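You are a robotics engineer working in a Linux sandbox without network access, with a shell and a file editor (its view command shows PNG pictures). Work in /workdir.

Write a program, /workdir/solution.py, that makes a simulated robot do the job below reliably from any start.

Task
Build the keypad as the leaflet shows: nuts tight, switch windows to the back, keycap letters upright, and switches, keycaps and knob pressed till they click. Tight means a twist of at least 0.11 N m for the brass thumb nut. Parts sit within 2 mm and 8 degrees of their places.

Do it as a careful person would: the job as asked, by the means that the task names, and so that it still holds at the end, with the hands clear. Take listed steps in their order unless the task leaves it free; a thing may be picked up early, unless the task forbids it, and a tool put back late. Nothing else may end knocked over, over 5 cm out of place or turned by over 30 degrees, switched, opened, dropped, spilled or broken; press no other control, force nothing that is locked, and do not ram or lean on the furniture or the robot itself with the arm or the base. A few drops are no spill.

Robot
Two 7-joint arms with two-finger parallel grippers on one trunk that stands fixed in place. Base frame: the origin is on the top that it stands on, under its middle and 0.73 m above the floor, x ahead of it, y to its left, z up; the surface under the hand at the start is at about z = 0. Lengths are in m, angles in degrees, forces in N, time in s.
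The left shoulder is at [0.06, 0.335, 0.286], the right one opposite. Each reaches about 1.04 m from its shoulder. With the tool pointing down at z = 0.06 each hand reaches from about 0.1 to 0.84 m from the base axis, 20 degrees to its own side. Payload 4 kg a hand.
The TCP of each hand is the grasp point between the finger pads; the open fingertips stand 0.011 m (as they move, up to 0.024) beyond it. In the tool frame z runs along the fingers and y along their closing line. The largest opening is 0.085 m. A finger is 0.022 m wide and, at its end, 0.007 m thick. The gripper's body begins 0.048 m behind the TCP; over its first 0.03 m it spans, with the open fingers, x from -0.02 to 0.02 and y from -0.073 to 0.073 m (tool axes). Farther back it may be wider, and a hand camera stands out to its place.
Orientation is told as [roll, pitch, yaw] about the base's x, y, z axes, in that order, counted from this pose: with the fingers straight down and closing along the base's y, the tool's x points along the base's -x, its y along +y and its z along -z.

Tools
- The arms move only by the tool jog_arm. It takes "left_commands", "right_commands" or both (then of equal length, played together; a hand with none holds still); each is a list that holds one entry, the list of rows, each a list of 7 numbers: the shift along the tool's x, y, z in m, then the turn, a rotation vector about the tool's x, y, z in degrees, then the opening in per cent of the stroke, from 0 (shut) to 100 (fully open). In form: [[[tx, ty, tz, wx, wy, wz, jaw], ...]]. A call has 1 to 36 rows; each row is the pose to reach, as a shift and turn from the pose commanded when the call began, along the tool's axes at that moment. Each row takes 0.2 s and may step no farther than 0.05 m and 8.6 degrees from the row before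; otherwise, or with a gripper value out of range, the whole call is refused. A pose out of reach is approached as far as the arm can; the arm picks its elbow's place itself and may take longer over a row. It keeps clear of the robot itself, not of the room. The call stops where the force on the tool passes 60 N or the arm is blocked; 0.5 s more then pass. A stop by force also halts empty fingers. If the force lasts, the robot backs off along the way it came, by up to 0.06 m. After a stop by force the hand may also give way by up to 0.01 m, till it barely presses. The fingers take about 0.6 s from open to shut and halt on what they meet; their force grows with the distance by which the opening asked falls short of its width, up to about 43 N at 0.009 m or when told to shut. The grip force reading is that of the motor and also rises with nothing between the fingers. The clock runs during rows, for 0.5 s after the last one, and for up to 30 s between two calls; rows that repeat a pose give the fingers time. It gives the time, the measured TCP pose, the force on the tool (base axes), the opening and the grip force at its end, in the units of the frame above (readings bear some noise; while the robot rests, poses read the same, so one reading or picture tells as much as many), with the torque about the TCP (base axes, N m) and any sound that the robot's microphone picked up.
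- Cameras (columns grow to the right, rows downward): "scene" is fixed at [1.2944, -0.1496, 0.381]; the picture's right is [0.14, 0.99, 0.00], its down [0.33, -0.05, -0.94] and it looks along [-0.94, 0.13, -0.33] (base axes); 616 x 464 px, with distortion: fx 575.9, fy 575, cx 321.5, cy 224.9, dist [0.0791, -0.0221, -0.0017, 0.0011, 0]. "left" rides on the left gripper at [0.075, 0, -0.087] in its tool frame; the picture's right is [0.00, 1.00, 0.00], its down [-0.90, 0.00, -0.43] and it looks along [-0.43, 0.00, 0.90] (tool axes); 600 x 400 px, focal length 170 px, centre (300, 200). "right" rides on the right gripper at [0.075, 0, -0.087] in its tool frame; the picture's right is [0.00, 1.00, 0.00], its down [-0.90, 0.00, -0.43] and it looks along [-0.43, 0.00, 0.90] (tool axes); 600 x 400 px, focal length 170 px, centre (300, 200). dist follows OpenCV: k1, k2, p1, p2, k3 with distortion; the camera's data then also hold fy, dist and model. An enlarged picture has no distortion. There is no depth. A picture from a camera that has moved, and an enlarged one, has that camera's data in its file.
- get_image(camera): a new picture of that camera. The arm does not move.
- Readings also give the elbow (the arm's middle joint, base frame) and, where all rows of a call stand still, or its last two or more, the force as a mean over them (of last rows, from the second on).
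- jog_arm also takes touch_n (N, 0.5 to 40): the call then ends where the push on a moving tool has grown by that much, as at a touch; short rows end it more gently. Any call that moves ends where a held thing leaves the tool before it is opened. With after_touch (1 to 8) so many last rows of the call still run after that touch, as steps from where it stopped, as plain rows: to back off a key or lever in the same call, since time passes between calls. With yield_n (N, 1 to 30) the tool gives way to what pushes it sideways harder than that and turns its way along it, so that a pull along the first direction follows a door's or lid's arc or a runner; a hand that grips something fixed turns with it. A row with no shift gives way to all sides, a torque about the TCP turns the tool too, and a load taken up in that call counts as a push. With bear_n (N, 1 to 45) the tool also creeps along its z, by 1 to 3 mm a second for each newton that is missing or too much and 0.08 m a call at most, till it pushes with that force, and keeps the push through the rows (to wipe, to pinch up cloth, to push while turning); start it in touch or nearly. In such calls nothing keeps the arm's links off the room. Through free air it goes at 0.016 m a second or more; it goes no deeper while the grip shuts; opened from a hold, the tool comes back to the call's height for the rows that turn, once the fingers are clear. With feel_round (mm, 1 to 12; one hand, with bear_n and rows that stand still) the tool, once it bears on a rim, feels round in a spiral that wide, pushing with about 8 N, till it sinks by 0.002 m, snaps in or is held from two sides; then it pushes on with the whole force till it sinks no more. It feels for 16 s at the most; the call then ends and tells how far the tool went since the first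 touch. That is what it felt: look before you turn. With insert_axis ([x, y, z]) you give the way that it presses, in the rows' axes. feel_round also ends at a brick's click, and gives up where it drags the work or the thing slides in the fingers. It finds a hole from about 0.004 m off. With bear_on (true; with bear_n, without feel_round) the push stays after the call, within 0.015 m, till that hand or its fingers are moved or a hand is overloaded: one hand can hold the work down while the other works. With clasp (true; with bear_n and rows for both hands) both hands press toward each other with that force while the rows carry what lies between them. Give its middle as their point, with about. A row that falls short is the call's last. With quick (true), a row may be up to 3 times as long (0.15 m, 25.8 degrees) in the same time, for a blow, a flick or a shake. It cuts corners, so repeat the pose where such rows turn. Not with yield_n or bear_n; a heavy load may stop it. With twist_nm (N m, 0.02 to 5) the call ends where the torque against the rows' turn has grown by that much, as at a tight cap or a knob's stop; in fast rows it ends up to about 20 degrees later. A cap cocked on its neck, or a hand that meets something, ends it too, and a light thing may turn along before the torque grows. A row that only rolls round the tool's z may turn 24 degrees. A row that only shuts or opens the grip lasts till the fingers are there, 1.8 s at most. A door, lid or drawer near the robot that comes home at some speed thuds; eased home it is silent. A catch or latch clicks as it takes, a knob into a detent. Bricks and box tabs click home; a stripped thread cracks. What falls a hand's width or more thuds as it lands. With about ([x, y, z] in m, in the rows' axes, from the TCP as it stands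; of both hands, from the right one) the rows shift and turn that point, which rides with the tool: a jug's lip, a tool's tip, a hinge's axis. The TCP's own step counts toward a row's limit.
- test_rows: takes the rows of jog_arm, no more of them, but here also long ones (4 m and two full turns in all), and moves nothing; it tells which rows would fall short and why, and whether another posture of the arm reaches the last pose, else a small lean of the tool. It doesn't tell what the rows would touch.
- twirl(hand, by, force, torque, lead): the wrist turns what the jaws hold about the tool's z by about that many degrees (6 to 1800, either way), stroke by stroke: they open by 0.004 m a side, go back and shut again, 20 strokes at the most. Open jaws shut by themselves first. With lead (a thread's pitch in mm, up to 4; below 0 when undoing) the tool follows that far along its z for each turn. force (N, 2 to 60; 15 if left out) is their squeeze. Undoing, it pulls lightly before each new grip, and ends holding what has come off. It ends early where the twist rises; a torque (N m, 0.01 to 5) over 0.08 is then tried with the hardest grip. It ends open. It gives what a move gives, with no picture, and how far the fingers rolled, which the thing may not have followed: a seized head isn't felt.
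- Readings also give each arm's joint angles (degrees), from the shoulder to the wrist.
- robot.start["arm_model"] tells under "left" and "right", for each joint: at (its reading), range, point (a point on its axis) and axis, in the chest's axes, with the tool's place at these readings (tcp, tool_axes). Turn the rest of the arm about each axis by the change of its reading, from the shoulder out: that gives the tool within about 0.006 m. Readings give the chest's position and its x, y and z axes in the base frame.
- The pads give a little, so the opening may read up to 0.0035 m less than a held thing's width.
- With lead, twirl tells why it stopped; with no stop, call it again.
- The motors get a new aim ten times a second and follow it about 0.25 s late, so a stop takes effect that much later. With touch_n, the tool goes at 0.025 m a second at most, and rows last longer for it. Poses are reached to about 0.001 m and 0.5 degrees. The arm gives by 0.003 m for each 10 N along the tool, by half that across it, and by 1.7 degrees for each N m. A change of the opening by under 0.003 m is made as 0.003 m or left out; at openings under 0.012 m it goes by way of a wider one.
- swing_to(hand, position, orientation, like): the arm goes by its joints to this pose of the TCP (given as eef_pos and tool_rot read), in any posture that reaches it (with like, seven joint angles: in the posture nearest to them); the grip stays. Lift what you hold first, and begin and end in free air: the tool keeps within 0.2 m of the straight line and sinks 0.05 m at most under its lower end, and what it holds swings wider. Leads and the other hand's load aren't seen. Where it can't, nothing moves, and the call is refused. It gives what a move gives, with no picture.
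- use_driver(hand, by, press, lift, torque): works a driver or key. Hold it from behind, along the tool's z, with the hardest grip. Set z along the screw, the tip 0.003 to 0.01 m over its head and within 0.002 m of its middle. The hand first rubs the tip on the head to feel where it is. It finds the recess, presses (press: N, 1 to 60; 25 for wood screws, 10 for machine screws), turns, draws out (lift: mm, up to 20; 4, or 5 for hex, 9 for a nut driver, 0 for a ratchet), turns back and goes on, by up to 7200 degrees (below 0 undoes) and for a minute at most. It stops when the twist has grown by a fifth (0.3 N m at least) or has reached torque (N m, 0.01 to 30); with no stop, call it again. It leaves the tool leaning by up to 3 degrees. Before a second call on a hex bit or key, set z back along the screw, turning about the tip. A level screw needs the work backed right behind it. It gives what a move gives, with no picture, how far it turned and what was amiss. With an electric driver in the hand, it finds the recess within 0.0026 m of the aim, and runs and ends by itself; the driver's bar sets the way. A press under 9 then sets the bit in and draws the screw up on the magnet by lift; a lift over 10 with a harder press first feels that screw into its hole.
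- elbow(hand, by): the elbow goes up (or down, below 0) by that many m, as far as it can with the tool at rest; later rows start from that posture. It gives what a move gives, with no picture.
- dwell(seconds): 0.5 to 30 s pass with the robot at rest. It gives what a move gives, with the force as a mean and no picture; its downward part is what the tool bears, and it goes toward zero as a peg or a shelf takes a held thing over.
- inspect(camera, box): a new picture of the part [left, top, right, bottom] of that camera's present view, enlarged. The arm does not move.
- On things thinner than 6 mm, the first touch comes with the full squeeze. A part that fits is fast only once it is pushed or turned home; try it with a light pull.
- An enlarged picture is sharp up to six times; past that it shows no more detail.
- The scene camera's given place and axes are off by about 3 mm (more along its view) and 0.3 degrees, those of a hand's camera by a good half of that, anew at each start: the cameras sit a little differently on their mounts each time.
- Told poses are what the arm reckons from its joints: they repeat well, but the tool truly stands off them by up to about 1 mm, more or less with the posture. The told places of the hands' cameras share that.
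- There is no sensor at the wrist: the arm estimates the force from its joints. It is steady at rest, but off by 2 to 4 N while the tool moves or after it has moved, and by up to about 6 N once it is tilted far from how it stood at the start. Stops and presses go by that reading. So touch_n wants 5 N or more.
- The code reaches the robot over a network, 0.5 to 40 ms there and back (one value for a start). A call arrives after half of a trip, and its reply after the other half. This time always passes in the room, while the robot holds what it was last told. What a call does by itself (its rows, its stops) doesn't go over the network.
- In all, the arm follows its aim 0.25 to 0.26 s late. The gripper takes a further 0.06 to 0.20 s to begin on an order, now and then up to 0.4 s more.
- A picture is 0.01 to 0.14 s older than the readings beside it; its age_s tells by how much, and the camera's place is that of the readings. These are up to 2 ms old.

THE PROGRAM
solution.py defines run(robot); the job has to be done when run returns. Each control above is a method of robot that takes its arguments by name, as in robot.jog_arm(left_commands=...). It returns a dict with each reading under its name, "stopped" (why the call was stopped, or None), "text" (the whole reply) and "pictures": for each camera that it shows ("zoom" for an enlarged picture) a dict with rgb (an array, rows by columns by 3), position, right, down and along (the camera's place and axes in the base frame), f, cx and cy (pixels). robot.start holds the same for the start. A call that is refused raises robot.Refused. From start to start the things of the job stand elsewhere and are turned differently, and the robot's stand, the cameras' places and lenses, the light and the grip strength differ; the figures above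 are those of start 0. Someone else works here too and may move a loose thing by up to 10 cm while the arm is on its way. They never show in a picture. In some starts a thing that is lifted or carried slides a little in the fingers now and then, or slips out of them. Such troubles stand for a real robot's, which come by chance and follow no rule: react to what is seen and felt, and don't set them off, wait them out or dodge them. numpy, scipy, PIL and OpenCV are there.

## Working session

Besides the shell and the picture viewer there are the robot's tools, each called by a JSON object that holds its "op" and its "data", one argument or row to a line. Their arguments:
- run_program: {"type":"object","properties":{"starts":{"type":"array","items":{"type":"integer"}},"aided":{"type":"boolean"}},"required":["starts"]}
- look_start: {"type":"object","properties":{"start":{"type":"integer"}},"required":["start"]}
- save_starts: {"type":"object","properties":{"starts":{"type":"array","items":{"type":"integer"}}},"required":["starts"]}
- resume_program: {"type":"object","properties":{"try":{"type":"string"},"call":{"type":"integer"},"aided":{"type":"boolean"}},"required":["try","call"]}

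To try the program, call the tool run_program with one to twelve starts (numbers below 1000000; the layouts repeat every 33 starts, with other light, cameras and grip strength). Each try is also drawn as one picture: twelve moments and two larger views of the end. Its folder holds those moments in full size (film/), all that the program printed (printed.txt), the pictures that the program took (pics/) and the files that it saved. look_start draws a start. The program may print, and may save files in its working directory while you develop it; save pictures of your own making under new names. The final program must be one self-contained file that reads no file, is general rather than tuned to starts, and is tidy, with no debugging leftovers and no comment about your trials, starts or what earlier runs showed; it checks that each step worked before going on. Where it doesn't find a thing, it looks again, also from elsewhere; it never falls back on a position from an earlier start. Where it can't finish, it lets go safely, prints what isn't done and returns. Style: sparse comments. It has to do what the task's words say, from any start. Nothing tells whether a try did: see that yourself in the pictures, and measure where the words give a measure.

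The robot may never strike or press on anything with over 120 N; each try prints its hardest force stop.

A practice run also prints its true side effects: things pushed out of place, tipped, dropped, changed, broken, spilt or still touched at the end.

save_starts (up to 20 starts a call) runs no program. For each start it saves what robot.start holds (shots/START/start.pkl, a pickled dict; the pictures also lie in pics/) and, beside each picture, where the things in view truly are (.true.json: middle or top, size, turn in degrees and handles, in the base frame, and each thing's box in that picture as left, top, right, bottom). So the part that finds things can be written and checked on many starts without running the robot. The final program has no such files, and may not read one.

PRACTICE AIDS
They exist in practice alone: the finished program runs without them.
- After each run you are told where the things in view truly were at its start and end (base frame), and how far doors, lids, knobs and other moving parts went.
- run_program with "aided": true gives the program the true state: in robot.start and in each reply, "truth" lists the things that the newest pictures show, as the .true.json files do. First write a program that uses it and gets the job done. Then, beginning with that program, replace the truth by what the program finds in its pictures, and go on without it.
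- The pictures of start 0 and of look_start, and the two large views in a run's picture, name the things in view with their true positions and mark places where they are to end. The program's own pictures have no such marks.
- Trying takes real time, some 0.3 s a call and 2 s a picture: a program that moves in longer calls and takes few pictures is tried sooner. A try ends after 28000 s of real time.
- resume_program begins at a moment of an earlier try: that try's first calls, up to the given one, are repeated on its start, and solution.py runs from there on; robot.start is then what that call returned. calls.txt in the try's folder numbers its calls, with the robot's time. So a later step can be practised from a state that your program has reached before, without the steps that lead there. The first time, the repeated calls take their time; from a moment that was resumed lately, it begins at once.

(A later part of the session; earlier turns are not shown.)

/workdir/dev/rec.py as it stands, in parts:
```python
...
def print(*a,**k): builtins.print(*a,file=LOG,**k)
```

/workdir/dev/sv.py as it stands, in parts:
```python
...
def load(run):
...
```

View /workdir/runs/053_start257/film.png

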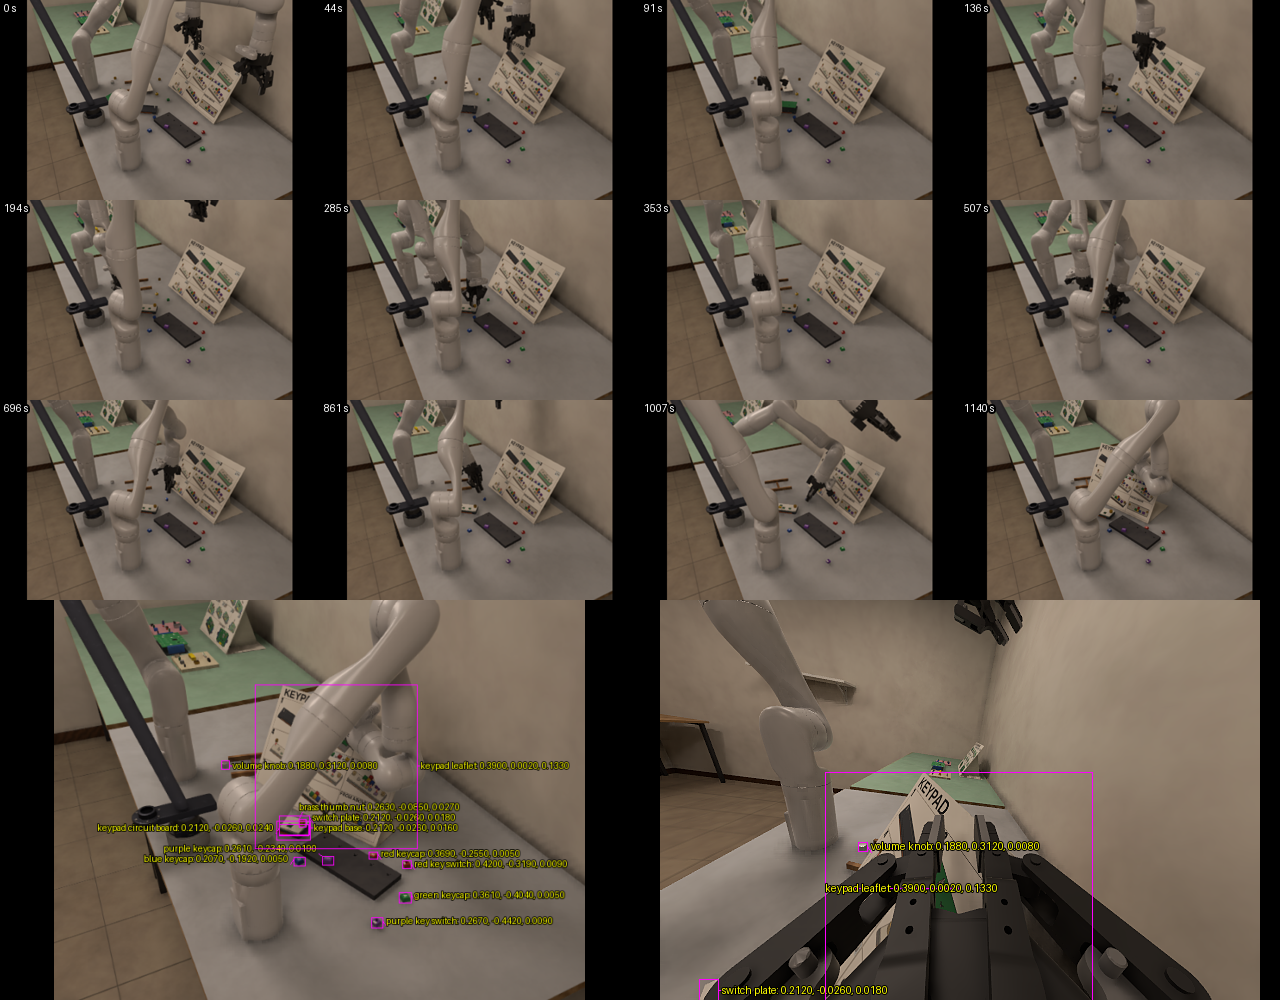

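```bash
cd /workdir; cp solution.py dev/snap/53.py; cp -r dev/src dev/snap/src53; ls runs/053_start257; ls runs/053_start257/film; ls runs/053_start257/pics | tail -5;  wc runs/053_start257/calls.txt; head -c 1500 runs/053_start257/calls.txt; grep -n -i "stop" runs/053_start257/calls.txt | cut -c1-250 | head -30
```

```text
calls.txt
film
film.png
pics
printed.txt
solution.py
00_0s.png
01_44s.png
02_91s.png
03_136s.png
04_194s.png
05_285s.png
06_353s.png
07_507s.png
08_696s.png
09_861s.png
10_1007s.png
11_1140s.png
729_zoom.png
735_zoom.json
735_zoom.png
740_zoom.json
740_zoom.png
  710  2840 14193 runs/053_start257/calls.txt
1 2.4 s jog_arm
2 3.5 s jog_arm
3 6.6 s swing_to
4 7.5 s jog_arm
5 22.8 s swing_to
6 23.7 s jog_arm
7 24.4 s jog_arm
8 24.4 s inspect
9 24.5 s inspect
10 24.6 s inspect
11 24.6 s inspect
12 26.0 s jog_arm
13 26.7 s jog_arm
14 26.7 s inspect
15 26.8 s inspect
16 26.9 s inspect
17 28.2 s jog_arm
18 28.9 s jog_arm
19 28.9 s inspect
20 29.1 s inspect
21 29.1 s inspect
22 29.8 s jog_arm
23 29.9 s inspect
24 29.9 s inspect
25 30.0 s inspect
26 30.1 s inspect
27 31.4 s jog_arm
28 32.1 s jog_arm
29 32.1 s inspect
30 32.2 s inspect
31 32.3 s inspect
32 33.6 s jog_arm
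33 34.4 s jog_arm
34 34.4 s inspect
35 34.5 s inspect
36 34.5 s inspect
37 36.3 s swing_to
38 37.3 s jog_arm
39 38.9 s swing_to
40 39.8 s jog_arm
41 40.5 s jog_arm
42 40.5 s inspect
43 40.6 s inspect
44 40.7 s inspect
45 42.5 s jog_arm
46 43.2 s jog_arm
47 43.2 s inspect
48 43.4 s inspect
49 43.4 s inspect
50 44.1 s jog_arm
51 44.1 s inspect
52 44.2 s inspect
53 44.3 s inspect
54 46.1 s jog_arm
55 46.9 s jog_arm
56 46.9 s inspect
57 47.0 s inspect
58 47.0 s inspect
59 58.6 s swing_to
60 59.3 s jog_arm
61 59.3 s inspect
62 59.3 s inspect
63 59.4 s inspect
64 68.3 s swing_to
65 70.3 s swing_to
66 71.1 s jog_arm
67 71.1 s inspect
68 71.1 s inspect
69 71.2 s inspect
70 74.2 s jog_arm
71 76.3 s swing_to
72 77.0 s jog_arm
73 77.0 s inspect
74 77.0 s inspect
75 77.1 s inspect
76 79.7 s jog_arm
77 81.0 s jog_arm
78 82.7 s jog_arm
79 83.4 s jog_arm
80 83.4 s inspect
81 83.5 s inspect
82 83.5 s inspect
83 85.7 s swing_to
84 87.0 s 
```

```bash
cd /workdir; awk '$2>900' runs/053_start257/calls.txt | paste - - - - | column -t; ls runs/053_start257/pics | tail -40 | paste - - - - - - - -; cat dev/rec.py dev/dbg.py dev/case.py dev/e2.py dev/stop.py
```

```text
618_zoom.json	618_zoom.png	623_zoom.json	623_zoom.png	633_zoom.json	633_zoom.png	638_zoom.json	638_zoom.png
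643_zoom.json	643_zoom.png	656_zoom.json	656_zoom.png	665_zoom.json	665_zoom.png	669_zoom.json	669_zoom.png
672_zoom.json	672_zoom.png	675_zoom.json	675_zoom.png	682_zoom.json	682_zoom.png	687_zoom.json	687_zoom.png
693_zoom.json	693_zoom.png	700_zoom.json	700_zoom.png	705_zoom.json	705_zoom.png	710_zoom.json	710_zoom.png
719_zoom.json	719_zoom.png	729_zoom.json	729_zoom.png	735_zoom.json	735_zoom.png	740_zoom.json	740_zoom.png
import pickle,time,traceback
np.set_printoptions(precision=2,suppress=True,linewidth=200)
T0=time.time();LIMIT=6500
class TimeUp(BaseException): pass
class Rec:
    def __init__(s,r):
        s.prefix=None
        if r.start['clock']>0:
            import sys;sys.path.insert(0,'/workdir/dev');from rp import Replay
            a,n=open('/workdir/dev/resume.txt').read().split();s.prefix=(a,int(n));r=Hybrid(Replay(a),int(n),r)
        s.r=r;s.start=r.start;s.Refused=r.Refused;s.log=[];s.n=0
    def __getattr__(s,n):
        f=getattr(s.r,n)
        def g(**k):
            s.n+=1
            if time.time()-T0>LIMIT: raise TimeUp()
            try: r=f(**k)
            except s.Refused as e: s.log.append((n,k,str(e)));raise
            s.log.append((n,k,{**r,'pictures':{c:{a:b for a,b in p.items() if a!='rgb'} for c,p in r.get('pictures',{}).items()}}));s.last=r
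            return r
        return g
    def save(s): pickle.dump((s.start,s.log,s.prefix),open('rec.pkl','wb'))
def show(a,tag=''):
    r=a.readings
    extra=[l for l in r['text'].split('\n') if not l.startswith(('left_','right_','chest','clock','left joints allow','right joints allow'))]
    print(tag,'#%d'%a.robot.n,'t',r['clock'],a.tool[:3,3]/MM,'F',a.read('contact_force'),'w %.1f'%(a.opening/MM),a.read('grasp_force'),[e[:200].split(": the force on the tool ch")[0] for e in extra])
def truth(B,*names):
    T={}
    for c in ('scene','left','right'):
        for t in B.robot.get_image(camera=c)['truth']: T[t['name'],tuple(t['centre'])]=t
    for t in T.values():
        if any(n in t['name'] for n in names): print('   truth',t['name'],t['centre'],t['yaw'],t['tilt'],t['foot_top_z'])
    return list(T.values())
NAMES={'base':'keypad base','board':'keypad circuit board','plate':'switch plate','nut':'brass thumb nut','knob':'volume knob'}
def tname(p): return NAMES.get(p.kind) or p.name.replace('switch','key switch')
class Hybrid:
    def __init__(s,old,n,new): s.old,s.N,s.new,s.start=old,n,new,old.start;s.Refused=old.Refused=new.Refused
    def __getattr__(s,name): return getattr(s.old if s.old.n<s.N else s.new,name)
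import builtins,os
LOG=None if os.getcwd().endswith('dev') else open('log.txt','w',buffering=1)
def print(*a,**k): builtins.print(*a,file=LOG,**k)
OUT=''
_fit=fit
LAST={}
def fit(shape,guess,views,*a,**k):
    r=_fit(shape,guess,views,*a,**k)
    if not(LAST and LAST['views'] is views and LAST['shape'] is shape and LAST['ag']>r[1]): LAST.update(shape=shape,guess=guess,views=views,T=r[0],ag=r[1],screens=k.get('screens',()))
    return r
def hook(cls,name,after):
    f=getattr(cls,name)
    def g(s,*a,**k):
        t0=time.process_time();r=None
        try: r=f(s,*a,**k);return r
        except Trouble as e: r=e;raise
        finally:
            try: msg=after(s,r,*a)
            except Exception as e: msg='?'+repr(e)
            if name in('locate','identify','review','check_hold','sight_keypad','height') and LAST: overlay(OUT+'o%d%s'%(s.robot.n,'h'*(name=='height')))
            if msg is not None: print('#%d t%.0f/%.0f'%(s.robot.n,s.arms[0].readings['clock'],time.time()-T0),name,msg,'!! %s'%r if isinstance(r,Trouble) else '','cpu%.0f'%(time.process_time()-t0) if time.process_time()-t0>4 else '')
    setattr(cls,name,g)
def fitmsg(R=np.eye(3)):
    L=LAST;m=L['shape'].middle
    return 'ag%.2f d%s r%s'%(L['ag'],np.round(R.T@(apply(L['T'],m)-apply(L['guess'],m))/MM,1),np.round(np.degrees(R.T@rotvec(L['T']@inv(L['guess']))),1))
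def pz(T): return '%s y%.0f t%.0f'%(np.round(T[:3,3]/MM,1),heading(T),angle(T[:3,2],Z)) if T is not None else 'None'
def st(r): return '%s c%.1f lean%.0f pitch%.0f tip%s'%(r.arm.name[0],r.cost,angle((r.at@r.grip)[:3,2],-Z),angle(r.grip[:3,2],-Z),np.round(apply(r.grip,fingertip(r.width)*Z)/MM,1)) if isinstance(r,Stance) else ''
hook(Finder,'survey',lambda s,r:'%d spots'%len(s.spots))
hook(Finder,'locate',lambda s,r,p,v:p.name+' '+pz(r))
hook(Finder,'identify',lambda s,r,c,pt,v:r[0].name+' '+pz(r[1]) if r else 'nothing %s %s'%(c[0].paint,pt))
hook(Finder,'review',lambda s,r,a,p:p.name+' '+pz(p.at)+' ag%.2f'%LAST['ag'])
hook(Handler,'plan',lambda s,r,p:p.name+' '+st(r))
_ch=Handler.check_hold
def ch(s,a,*x):
    g=a.tool@a.hold;_ch(s,a,*x);T=a.tool@a.hold;LAST.update(shape=a.load.detail,guess=g,T=T,ag=_fit(a.load.detail,T,LAST['views'],[.01]*6)[1])
Handler.check_hold=ch
hook(Handler,'check_hold',lambda s,r,a,*_:'w%.1f '%(a.opening/MM)+fitmsg(a.tool[:3,:3]))
hook(Builder,'height',lambda s,r,a,p:p.name+' %.2f '%(r/MM)+fitmsg())
hook(Builder,'poke',lambda s,r,t,*_:st(t))
_ti=Arm.tighten
def ti(s,d):
    r=_ti(s,d);print('#%d'%s.robot.n,'  twirl',[l[:70] for l in s.robot.log[-2][2]['text'].split('\n') if not l.startswith(('left','right','chest','clock'))]);return r
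Arm.tighten=ti
hook(Builder,'awkwardness',lambda s,r,T:'%.1f %s'%(r,pz(T)))
hook(Handler,'put_aside',lambda s,r,a,*_:'')
hook(Builder,'sight_keypad',lambda s,r,a,*_:pz(s.base.at)+' '+fitmsg())
hook(Builder,'press',lambda s,r,a:'%s F%s'%(a.clicked,a.read('contact_force')))
_jog=Arm.jog
def jog(s,poses,*x,**o):
    r=_jog(s,poses,*x,**o)
    if o.get('touch_n')==15 and s.load or r['stopped'] or 'heard' in r['text'] and 'snap' not in r['text']: print('#%d'%s.robot.n,'  jog err',np.round((inv(poses[-1])@s.tool)[:3,3]/MM,1),'F',s.read('contact_force')@s.tool[:3,:3],str(r['stopped'])[:40],[l for l in r['text'].split('\n') if 'heard' in l])
    return r
Arm.jog=jog
def overlay(name,size=520):
    L=LAST;ims=[]
    for v in L['views'][:4]:
        sh,T=L['shape'],L['T'];m=match_edges(sh,T,v,3,L['screens']);ok=(np.abs(edge_terms(sh,T,v,m)[0])<1.5)&(m[3]>.2)
        px=v.project(apply(T,sh.at[m[0]]));c=np.clip(v.project(apply(T,sh.corners)),0,v.size);lo,hi=c.min(0)-25,c.max(0)+25;s=size/(hi-lo).max()
        im=cv2.warpAffine(v.rgb*(.75+.25*v.free[...,None]),np.array([[s,0,-lo[0]*s],[0,s,-lo[1]*s]]),tuple(np.int32((hi-lo)*s)))
        im=np.uint8(np.clip((im/200)**.75*255,0,255))[...,::-1].copy()
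        for p,o in zip((px-lo)*s,ok): cv2.circle(im,tuple(np.int32(p*16)),20,(255,255,0) if o else (255,0,255),-1,cv2.LINE_AA,4)
        ims.append(np.pad(im,((0,size+1-im.shape[0]),(0,0),(0,0))))
    cv2.imwrite(name+'.jpg',np.hstack(ims))
_call=Arm.call
def call(s,*a,**k):
    try: return _call(s,*a,**k)
    except Trouble: print('#%d'%s.robot.n,'LOST in',a[0],'w%.1f'%(s.opening/MM),'z%.0f'%(s.tool[2,3]/MM),'left the tool' in s.readings['text']);raise
Arm.call=call
hook(Builder,'push_home',lambda s,r,p:'%s %s'%(p.name,r))
_ch2=Handler.check_hold
def ch2(s,a,*x):
    _ch2(s,a,*x);T=a.tool@a.hold
    if apart(T,read_letter(a.load,T,LAST['views'][0]))[1]>10: print('#%d'%s.robot.n,'LETTER DIFFERS',a.load.name)
Handler.check_hold=ch2
def attempt(s,step,*a):
    try: step(*a)
    except (Trouble,s.robot.Refused) as e: print('#%d'%s.robot.n,'TROUBLE',getattr(a[0],'name','') if a else '',':',e)
    except (ValueError,cv2.error): print('#%d'%s.robot.n,'TROUBLE bug');traceback.print_exc(limit=-3,file=LOG)
Builder.attempt=attempt
hook(Handler,'shove',lambda s,r,p:p.name+' '+pz(p.at))
hook(Finder,'compare',lambda s,r,a,p:'%s q%.2f d%s'%(p.name,r[1],np.round((r[0]-p.at)[:3,3]/MM,1)) if p.mounted else None)
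CASES=[];VIEWS=[]
_pic=Arm.picture
def pic(s,*a):
    v=_pic(s,*a);v.rec=(s.robot.n,s.mount,s.white,s.tool,s.opening);VIEWS.append(v.rec);return v
Arm.picture=pic
def keep_case(cls,name):
    f=getattr(cls,name)
    def enc(s,x):
        if isinstance(x,Part): return ('P',s.parts.index(x))
        if isinstance(x,Arm): return ('A',s.arms.index(x))
        if isinstance(x,View): return ('V',x.rec)
        if isinstance(x,(list,tuple)): return ('L',[enc(s,y) for y in x])
        return ('O',None if isinstance(x,Shape) or callable(x) else str(x) if isinstance(x,Exception) else x)
    def g(s,*a):
        c=dict(name=name,n=s.robot.n,args=enc(s,a),fixtures=dict(s.fixtures),area=s.area,readings={k:v for k,v in s.arms[0].readings.items() if k not in('pictures','arm_model','text')},
               spots=[vars(p) for p in s.spots],tried=list(s.tried) if name in('plan','travel','park','put_aside') else [],
               parts=[{k:getattr(p,k) for k in('at','missed_at','laid_to','known','mounted','done')} for p in s.parts],
               arms=[{**{k:getattr(m,k) for k in('mount','white','aim','asked','busy','hold','width','empty')},'load':m.load and s.parts.index(m.load)} for m in s.arms])
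        k=len(VIEWS);r=None
        try: r=f(s,*a);return r
        except Trouble as e: r=e;raise
        finally:
            if name not in('travel','park','put_aside') or isinstance(r,Trouble):
                CASES.append({**c,'views':VIEWS[k:],'result':enc(s,r) if name!='plan' else ('O',bool(r)),'after':[p.at for p in s.parts],'holds':[m.hold for m in s.arms]})
    setattr(cls,name,g)
for _n in('locate','identify','review','check_hold','sight_keypad','height','plan','travel','park','put_aside','compare'): keep_case(Builder,_n)
_save=Rec.save
def save(s): _save(s);pickle.dump(CASES,open('cases.pkl','wb'))
Rec.save=save
def run(robot):
    a,n=open('/workdir/dev/resume.txt').read().split();x,y=a.split('_');d='/workdir/runs/%03d_start%s'%(int(x),y)
    c=[c for c in pickle.load(open(d+'/cases.pkl','rb')) if c['name']=='plan' and c['n']<=int(n)][-1]
    R=Rec.__new__(Rec);R.r=robot;R.start=pickle.load(open(d+'/rec.pkl','rb'))[0];R.Refused=robot.Refused;R.log=[];R.n=0;R.prefix=None
    B=Builder(R);B.arms[0].readings.update(robot.start);B.fixtures,B.area=dict(c['fixtures']),c['area'];B.spots=[Spot(**s) for s in c['spots']]
    for p,v in zip(B.parts,c['parts']): vars(p).update(v)
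    for m,v in zip(B.arms,c['arms']): vars(m).update(v)
    try: B.build();B.finish()
    except TimeUp: pass
    except Exception: traceback.print_exc(limit=-3,file=LOG)
    finally:
        builtins.print('NOT DONE',[p.name for p in B.parts if not p.done][:2]);B.robot.save()
_adv=Builder.advance
def adv(s,p):
    if s.parts[2].done: raise TimeUp()
    return _adv(s,p)
Builder.advance=advbash: column: command not found
```

View /workdir/runs/053_start257/film/10_1007s.png

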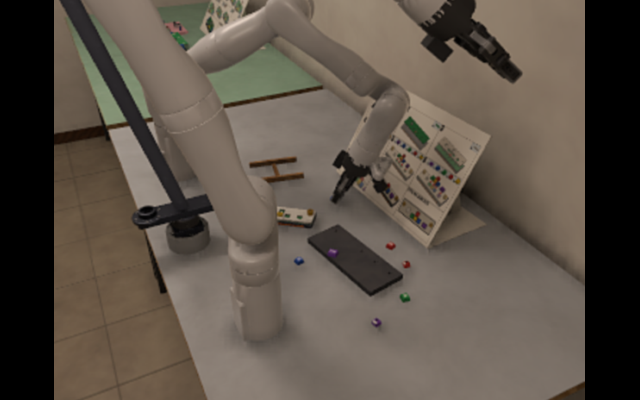

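```bash
cd /workdir; awk '$2>900' runs/053_start257/calls.txt | paste - - - - ; cat runs/053_start257/pics/740_zoom.json | head -c 600
```

```text
583 903.1 s jog_arm	584 906.2 s swing_to	585 907.0 s jog_arm	586 907.0 s inspect
587 909.6 s jog_arm	588 910.9 s jog_arm	589 912.6 s jog_arm	590 913.3 s jog_arm
591 913.3 s inspect	592 917.7 s swing_to	593 919.7 s jog_arm	594 921.5 s jog_arm
595 923.0 s jog_arm	596 924.2 s jog_arm	597 925.3 s jog_arm	598 926.4 s jog_arm
599 929.9 s swing_to	600 932.4 s swing_to	601 933.8 s swing_to	602 934.5 s jog_arm
603 934.5 s inspect	604 937.5 s jog_arm	605 938.6 s jog_arm	606 940.5 s jog_arm
607 942.0 s swing_to	608 946.1 s swing_to	609 949.7 s swing_to	610 953.2 s swing_to
611 953.9 s jog_arm	612 953.9 s inspect	613 958.7 s swing_to	614 959.5 s jog_arm
615 959.5 s inspect	616 962.0 s swing_to	617 962.8 s jog_arm	618 962.8 s inspect
619 965.1 s swing_to	620 965.8 s jog_arm	621 965.8 s inspect	622 969.6 s jog_arm
623 971.3 s swing_to	624 974.5 s swing_to	625 979.7 s swing_to	626 981.0 s swing_to
627 981.7 s jog_arm	628 981.7 s inspect	629 984.5 s jog_arm	630 985.6 s jog_arm
631 987.4 s jog_arm	632 988.1 s jog_arm	633 988.1 s inspect	634 990.4 s swing_to
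635 993.2 s swing_to	636 1000.1 s swing_to	637 1002.9 s swing_to	638 1003.6 s jog_arm
639 1003.6 s inspect	640 1006.6 s jog_arm	641 1007.7 s jog_arm	642 1009.6 s jog_arm
643 1014.0 s swing_to	644 1014.7 s jog_arm	645 1014.7 s inspect	646 1018.5 s jog_arm
647 1021.1 s swing_to	648 1025.6 s swing_to	649 1026.4 s jog_arm	650 1026.4 s inspect
651 1029.0 s jog_arm	652 1030.1 s jog_arm	653 1031.8 s jog_arm	654 1032.5 s jog_arm
655 1032.5 s inspect	656 1035.9 s swing_to	657 1037.0 s jog_arm	658 1038.1 s jog_arm
659 1039.2 s jog_arm	660 1040.4 s jog_arm	661 1042.8 s swing_to	662 1043.6 s jog_arm
663 1043.6 s inspect	664 1046.5 s jog_arm	665 1047.7 s jog_arm	666 1049.6 s jog_arm
667 1051.0 s swing_to	668 1055.1 s swing_to	669 1058.7 s swing_to	670 1061.2 s swing_to
671 1061.9 s jog_arm	672 1061.9 s inspect	673 1065.6 s jog_arm	674 1068.8 s swing_to
675 1071.4 s swing_to	676 1073.9 s swing_to	677 1074.6 s jog_arm	678 1074.6 s inspect
679 1077.4 s jog_arm	680 1078.7 s jog_arm	681 1080.5 s jog_arm	682 1081.2 s jog_arm
683 1081.2 s inspect	684 1084.9 s swing_to	685 1092.4 s swing_to	686 1094.2 s swing_to
687 1096.0 s swing_to	688 1097.9 s swing_to	689 1099.8 s swing_to	690 1101.7 s swing_to
691 1103.7 s swing_to	692 1105.8 s swing_to	693 1107.8 s swing_to	694 1109.8 s swing_to
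695 1111.9 s swing_to	696 1113.9 s swing_to	697 1116.0 s swing_to	698 1118.0 s swing_to
699 1120.0 s swing_to	700 1122.1 s swing_to	701 1124.1 s swing_to	702 1126.1 s swing_to
703 1128.2 s swing_to	704 1130.2 s swing_to	705 1132.2 s swing_to	706 1134.2 s swing_to
707 1136.3 s swing_to	708 1137.4 s jog_arm	709 1138.5 s jog_arm	710 1140.4 s jog_arm
{"position": [0.3955, 0.1887, 0.1205], "right": [1.0, -0.0072, 0.001], "down": [-0.0054, -0.6488, 0.761], "along": [-0.0048, -0.761, -0.6488], "f": 1018.6, "cx": 300.0, "cy": 26.0, "age_s": 0.019}
```

```bash
cd /workdir; python3 - <<'P'
import json,glob,cv2,numpy as np
fs=sorted(glob.glob('runs/053_start257/pics/*_zoom.json'))[-24:]
ims=[]
for f in fs:
    j=json.load(open(f));print(f[-13:-10],j['position'],j['along'],j['f'])
    im=cv2.resize(cv2.imread(f[:-4]+'png'),(300,200));cv2.putText(im,f[-13:-10],(5,20),0,.6,(0,255,255),2);ims.append(im)
cv2.imwrite('dev/m.png',np.vstack([np.hstack(ims[i:i+4]) for i in range(0,24,4)]))
P
cat > solution.py <<'P'
def run(robot):
    print(robot.start['text'])
P
```

```text
594 [0.3947, 0.0749, 0.1736] [0.002, -0.6218, -0.7832] 1018.6
600 [0.4722, -0.0927, 0.1182] [-0.498, 0.5964, -0.6295] 1018.6
608 [0.4337, 0.0661, 0.1863] [-0.2185, -0.3724, -0.902] 1018.6
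613 [0.3001, 0.115, 0.1208] [0.4818, -0.5878, -0.6499] 1018.6
618 [0.3129, 0.0981, 0.1204] [0.4866, -0.5841, -0.6498] 1018.6
623 [0.3946, -0.0671, 0.1706] [0.0025, 0.6439, -0.765] 1018.6
633 [0.3567, 0.0661, 0.1863] [0.2143, -0.3724, -0.903] 1018.6
638 [0.396, 0.1492, 0.1216] [-0.0066, -0.7596, -0.6504] 1018.6
643 [0.3947, 0.129, 0.1204] [-0.0068, -0.7598, -0.6502] 1018.6
656 [0.3957, -0.0679, 0.1702] [0.0008, 0.6476, -0.762] 1018.6
665 [0.4701, 0.0002, 0.187] [-0.4261, 0.0021, -0.9047] 1018.6
669 [0.2755, -0.225, 0.185] [-0.3719, 0.2175, -0.9025] 1018.6
672 [0.4706, 0.0006, 0.2963] [-0.4292, -0.0026, -0.9032] 305.5
675 [0.4605, 0.0507, 0.185] [-0.3732, -0.2153, -0.9024] 1018.6
682 [0.3949, 0.1205, 0.1512] [-0.0001, -0.6213, -0.7836] 1018.6
687 [0.3944, 0.0751, 0.1745] [0.0, -0.6214, -0.7835] 1018.6
693 [0.4728, -0.0921, 0.1185] [-0.4962, 0.5943, -0.6329] 1018.6
700 [0.3574, -0.0661, 0.1864] [0.217, 0.3712, -0.9028] 1018.6
705 [0.2993, 0.1138, 0.1207] [0.4886, -0.5839, -0.6483] 1018.6
710 [0.3122, 0.0987, 0.1204] [0.4882, -0.5848, -0.6478] 1018.6
719 [0.3948, -0.0059, 0.171] [0.0018, 0.6401, -0.7683] 1018.6
729 [0.3297, 0.0221, 0.1863] [0.3708, 0.2152, -0.9035] 1018.6
735 [0.3957, 0.2097, 0.1215] [-0.0043, -0.7606, -0.6492] 1018.6
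740 [0.3955, 0.1887, 0.1205] [-0.0048, -0.761, -0.6488] 1018.6
```

View /workdir/dev/m.png

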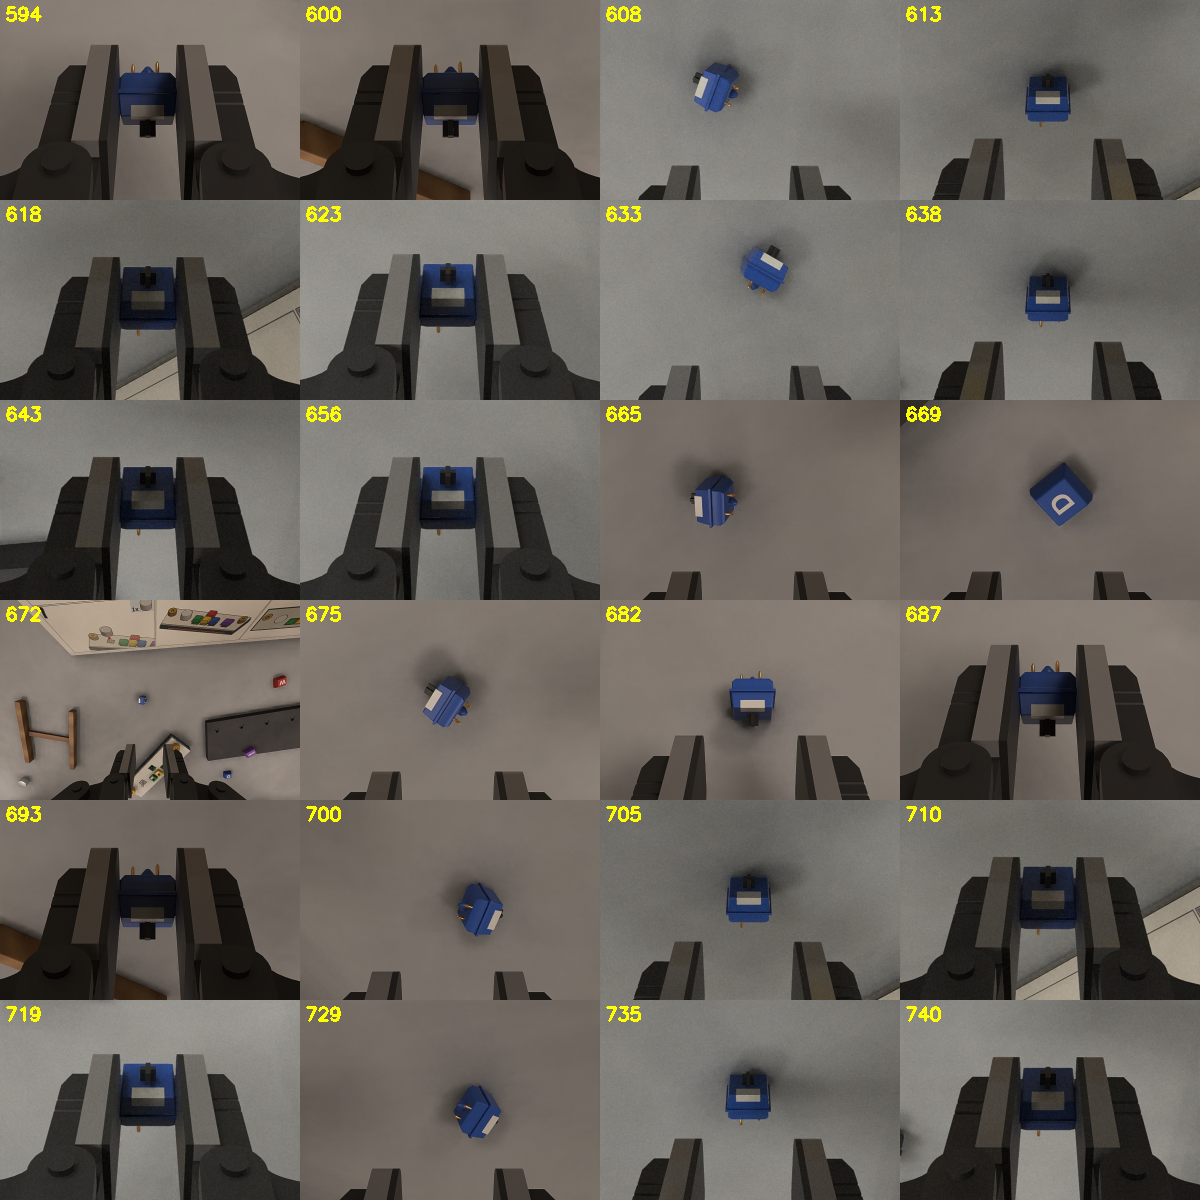

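{"op": "resume_program", "data": {
  "try": "053_start257",
  "call": 684
}}

```text
start 257: the program ran to its end; ended at 1085 s after 0 calls; force stops 0; side effects: kp switch d is still touched; picture: runs/054_start257/film.png
truly, at the start (base frame, m): keypad base middle [0.231, -0.013, 0.016], turned -34.0 degrees; keypad circuit board middle [0.142, 0.175, 0.01], turned 25.0 degrees; switch plate middle [0.351, 0.192, 0.019], turned -102.0 degrees; brass thumb nut middle [0.219, 0.356, 0.006], turned -1.0 degrees; brass thumb nut middle [0.458, 0.221, 0.006], turned -180.0 degrees; yellow key switch middle [0.369, 0.073, 0.009], turned 96.0 degrees; red key switch middle [0.42, -0.319, 0.009], turned 77.0 degrees; green key switch middle [0.4, -0.007, 0.009], turned -19.0 degrees; blue key switch middle [0.268, -0.115, 0.008], turned -174.0 degrees; purple key switch middle [0.267, -0.442, 0.009], turned 103.0 degrees; red keycap middle [0.428, -0.24, 0.005], turned 111.0 degrees; green keycap middle [0.361, -0.404, 0.005], turned -98.0 degrees; blue keycap middle [0.207, -0.192, 0.005], turned 10.0 degrees; purple keycap middle [0.283, -0.217, 0.019], turned 129.0 degrees; volume knob middle [0.188, 0.312, 0.008], turned 169.0 degrees; keypad leaflet middle [0.582, -0.071, 0.133], turned -86.0 degrees
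truly, at the end (base frame, m): keypad base middle [0.234, -0.013, 0.016], turned -38.0 degrees; keypad circuit board middle [0.234, -0.013, 0.024], turned -38.0 degrees; switch plate middle [0.234, -0.013, 0.018], turned -38.0 degrees; brass thumb nut middle [0.3, -0.055, 0.027], turned -50.0 degrees; brass thumb nut middle [0.178, 0.042, 0.027], turned 115.0 degrees; yellow key switch middle [0.23, -0.022, 0.022], turned -39.0 degrees; red key switch middle [0.42, -0.319, 0.009], turned 77.0 degrees; green key switch middle [0.215, -0.01, 0.022], turned -38.0 degrees; blue key switch middle [0.593, 0.074, 0.429], turned 160.0 degrees; purple key switch middle [0.267, -0.442, 0.009], turned 103.0 degrees; red keycap middle [0.428, -0.24, 0.005], turned 111.0 degrees; green keycap middle [0.361, -0.404, 0.005], turned -98.0 degrees; blue keycap middle [0.207, -0.192, 0.005], turned 10.0 degrees; purple keycap middle [0.283, -0.217, 0.019], turned 129.0 degrees; volume knob middle [0.188, 0.312, 0.008], turned 169.0 degrees; keypad leaflet middle [0.582, -0.071, 0.133], turned -86.0 degrees
clock: 1084.7
left_eef_pos: [0.4626, 0.329, 0.537]
left_tool_rot: [-50.0, -0.2, 90.1]
left_contact_force: [2.6, -1.0, -1.2]
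left_ft_torque: [0.01, 0.03, 0.02]
left_gripper_width: 0.0235
left_grasp_force: 0.1
left_joint angles: [-0.6, -20.0, -0.4, 99.9, -0.1, 50.1, 90.1]
left_elbow: [-0.0838, 0.334, 0.6811]
right_eef_pos: [0.5758, 0.0769, 0.4503]
right_tool_rot: [43.2, 21.0, -90.5]
right_contact_force: [-0.3, 2.3, 2.8]
right_ft_torque: [-0.24, 0.52, -0.04]
right_gripper_width: 0.0135
right_grasp_force: 38.0
right_joint angles: [47.6, 18.4, 0.7, 75.9, 27.2, 45.2, 21.9]
right_elbow: [0.1541, -0.2352, 0.6851]
chest position: [0.0001, -0.0, 0.2858]
chest axes: [[1.0, 0.0, 0.0], [0.0, 1.0, 0.0], [0.0, 0.0, 1.0]]
```

{"op": "resume_program", "data": {
  "try": "053_start257",
  "call": 685
}}

```text
start 257: the simulator could not run this start; take another
```

```bash
cd /workdir; ls runs/*/log.txt | wc -l; ls runs/*/rec.pkl | wc -l; ls dev; cat dev/rp.py; cat dev/sub.py; df -h /workdir | tail -1; nproc
```

```text
124
158
__pycache__
ba.py
big.py
build.sh
case.py
cs.py
cu.py
dbg.py
drop.py
e.py
e2.py
err.py
exp.sh
fake.py
fuzz.py
g1.pkl
g1.py
g2.py
g3.py
g5.py
geo1.pkl
geo3.pkl
geo4.pkl
geo5.pkl
hold.py
idt.py
k1.py
lay.py
lg.sh
lib.py
lite.py
m.png
mem.py
mont.py
mv3.pkl
mv4.pkl
nuts.py
off.py
off2.py
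pv.py
re.sh
rec.py
reg.py
resume.txt
rl.py
rp.py
sing.py
sing2.py
snap
snd.py
src
st.py
stop.py
sub.py
sv.py
t1.py
t2.py
tm.py
tq.py
tr.sh
ts.py
wk.py
x1.py
x5.py
xlib.py
import pickle,glob,cv2,numpy as np,os,sys
np.set_printoptions(precision=2,suppress=True,linewidth=200)
def folder(n):
    n=str(n)
    if '_' in n: a,b=n.split('_');return '/workdir/runs/%03d_start%s'%(int(a),b)
    return glob.glob('/workdir/runs/%03d_*'%int(n))[0]
class End(BaseException): pass
class Replay:
    class Refused(Exception): pass
    def __init__(s,n,strict=True):
        s.d=folder(n);s.start,s.log,*pre=pickle.load(open(s.d+'/rec.pkl','rb'));s.n=0;s.strict=strict
        files=sorted((f for f in glob.glob(s.d+'/pics/*.png') if not os.path.basename(f).startswith('000_')),key=lambda f:int(os.path.basename(f).split('_')[0]))
        if pre and pre[0]: files=[f for i,f in Replay(pre[0][0]).files.items() if i<pre[0][1]]+files
        idx=[i for i,(n,k,r) in enumerate(s.log) if not isinstance(r,str) and r['pictures']]
        s.files=dict(zip(idx,files))
        if len(idx)!=len(files): print('pictures',len(idx),'files',len(files))
    def reply(s,i):
        r=s.log[i][2]
        return {**r,'pictures':{c:{**p,'rgb':cv2.imread(s.files[i])[...,::-1].copy()} for c,p in r['pictures'].items()}}
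    def __getattr__(s,name):
        def g(**k):
            if s.n>=len(s.log): raise End('end of log')
            n,k0,r=s.log[s.n]
            if n!=name: raise End(f'diverged at {s.n+1}: {name} vs {n}')
            s.n+=1
            if isinstance(r,str): raise s.Refused(r)
            return s.reply(s.n-1)
        return g
def calls(n,a=1,b=9999):
    R=Replay(n)
    for i,(name,k,r) in enumerate(R.log,1):
        if not a<=i<=b: continue
        if name=="inspect": print(i,os.path.basename(R.files.get(i-1,"pic")),k["camera"][0],end=" | ");continue
        h=k.get('hand') or ('left' if 'left_commands' in k else 'right')
        if isinstance(r,str): print('\n',i,name,'REFUSED',r,{a:np.round(b,3) if a!='hand' else b for a,b in k.items()});continue
        extra=[l[:200] for l in r['text'].split('\n') if not l.startswith(('left_','right_','chest','clock','left joints allow','right joints allow'))]
        arg=np.round(r[h+'_joint angles']) if name=='swing_to' else np.round(np.array(k[h+'_commands'][0][-1])*[1e3,1e3,1e3,1,1,1,.85],1)[[0,1,2,5,6]].tolist() if name=='jog_arm' else ''
        print(i,name[:5],h[0],r['clock'],arg,*[f'{a}={b}' for a,b in k.items() if np.ndim(b)==0 and a!='hand'],'->',np.array(r[h+'_eef_pos'])*1e3,'F',r[h+'_contact_force'],'T',r[h+'_ft_torque'][2],'w%.1f'%(r[h+'_gripper_width']*1e3),*[e[:90] for e in extra])
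if __name__=='__main__': calls(sys.argv[1],*map(int,sys.argv[2:]))
import glob
def sub(old,new,count=1):
    hits=[f for f in glob.glob('/workdir/dev/src/*.py') if old in open(f).read()]
    assert len(hits)==1,(hits,old)
    s=open(hits[0]).read();assert count==0 or s.count(old)==count,(s.count(old),old)
    open(hits[0],'w').write(s.replace(old,new))
def cut(a,b,new):
    hits=[f for f in glob.glob('/workdir/dev/src/*.py') if a in open(f).read()]
    assert len(hits)==1,(hits,a)
    s=open(hits[0]).read();assert s.count(a)==1,a;i=s.index(a);j=s.index(b,i+1) if b else len(s)
    open(hits[0],'w').write(s[:i]+new+s[j:])
/dev/vda        252G   16G   67G  19% /
2
```

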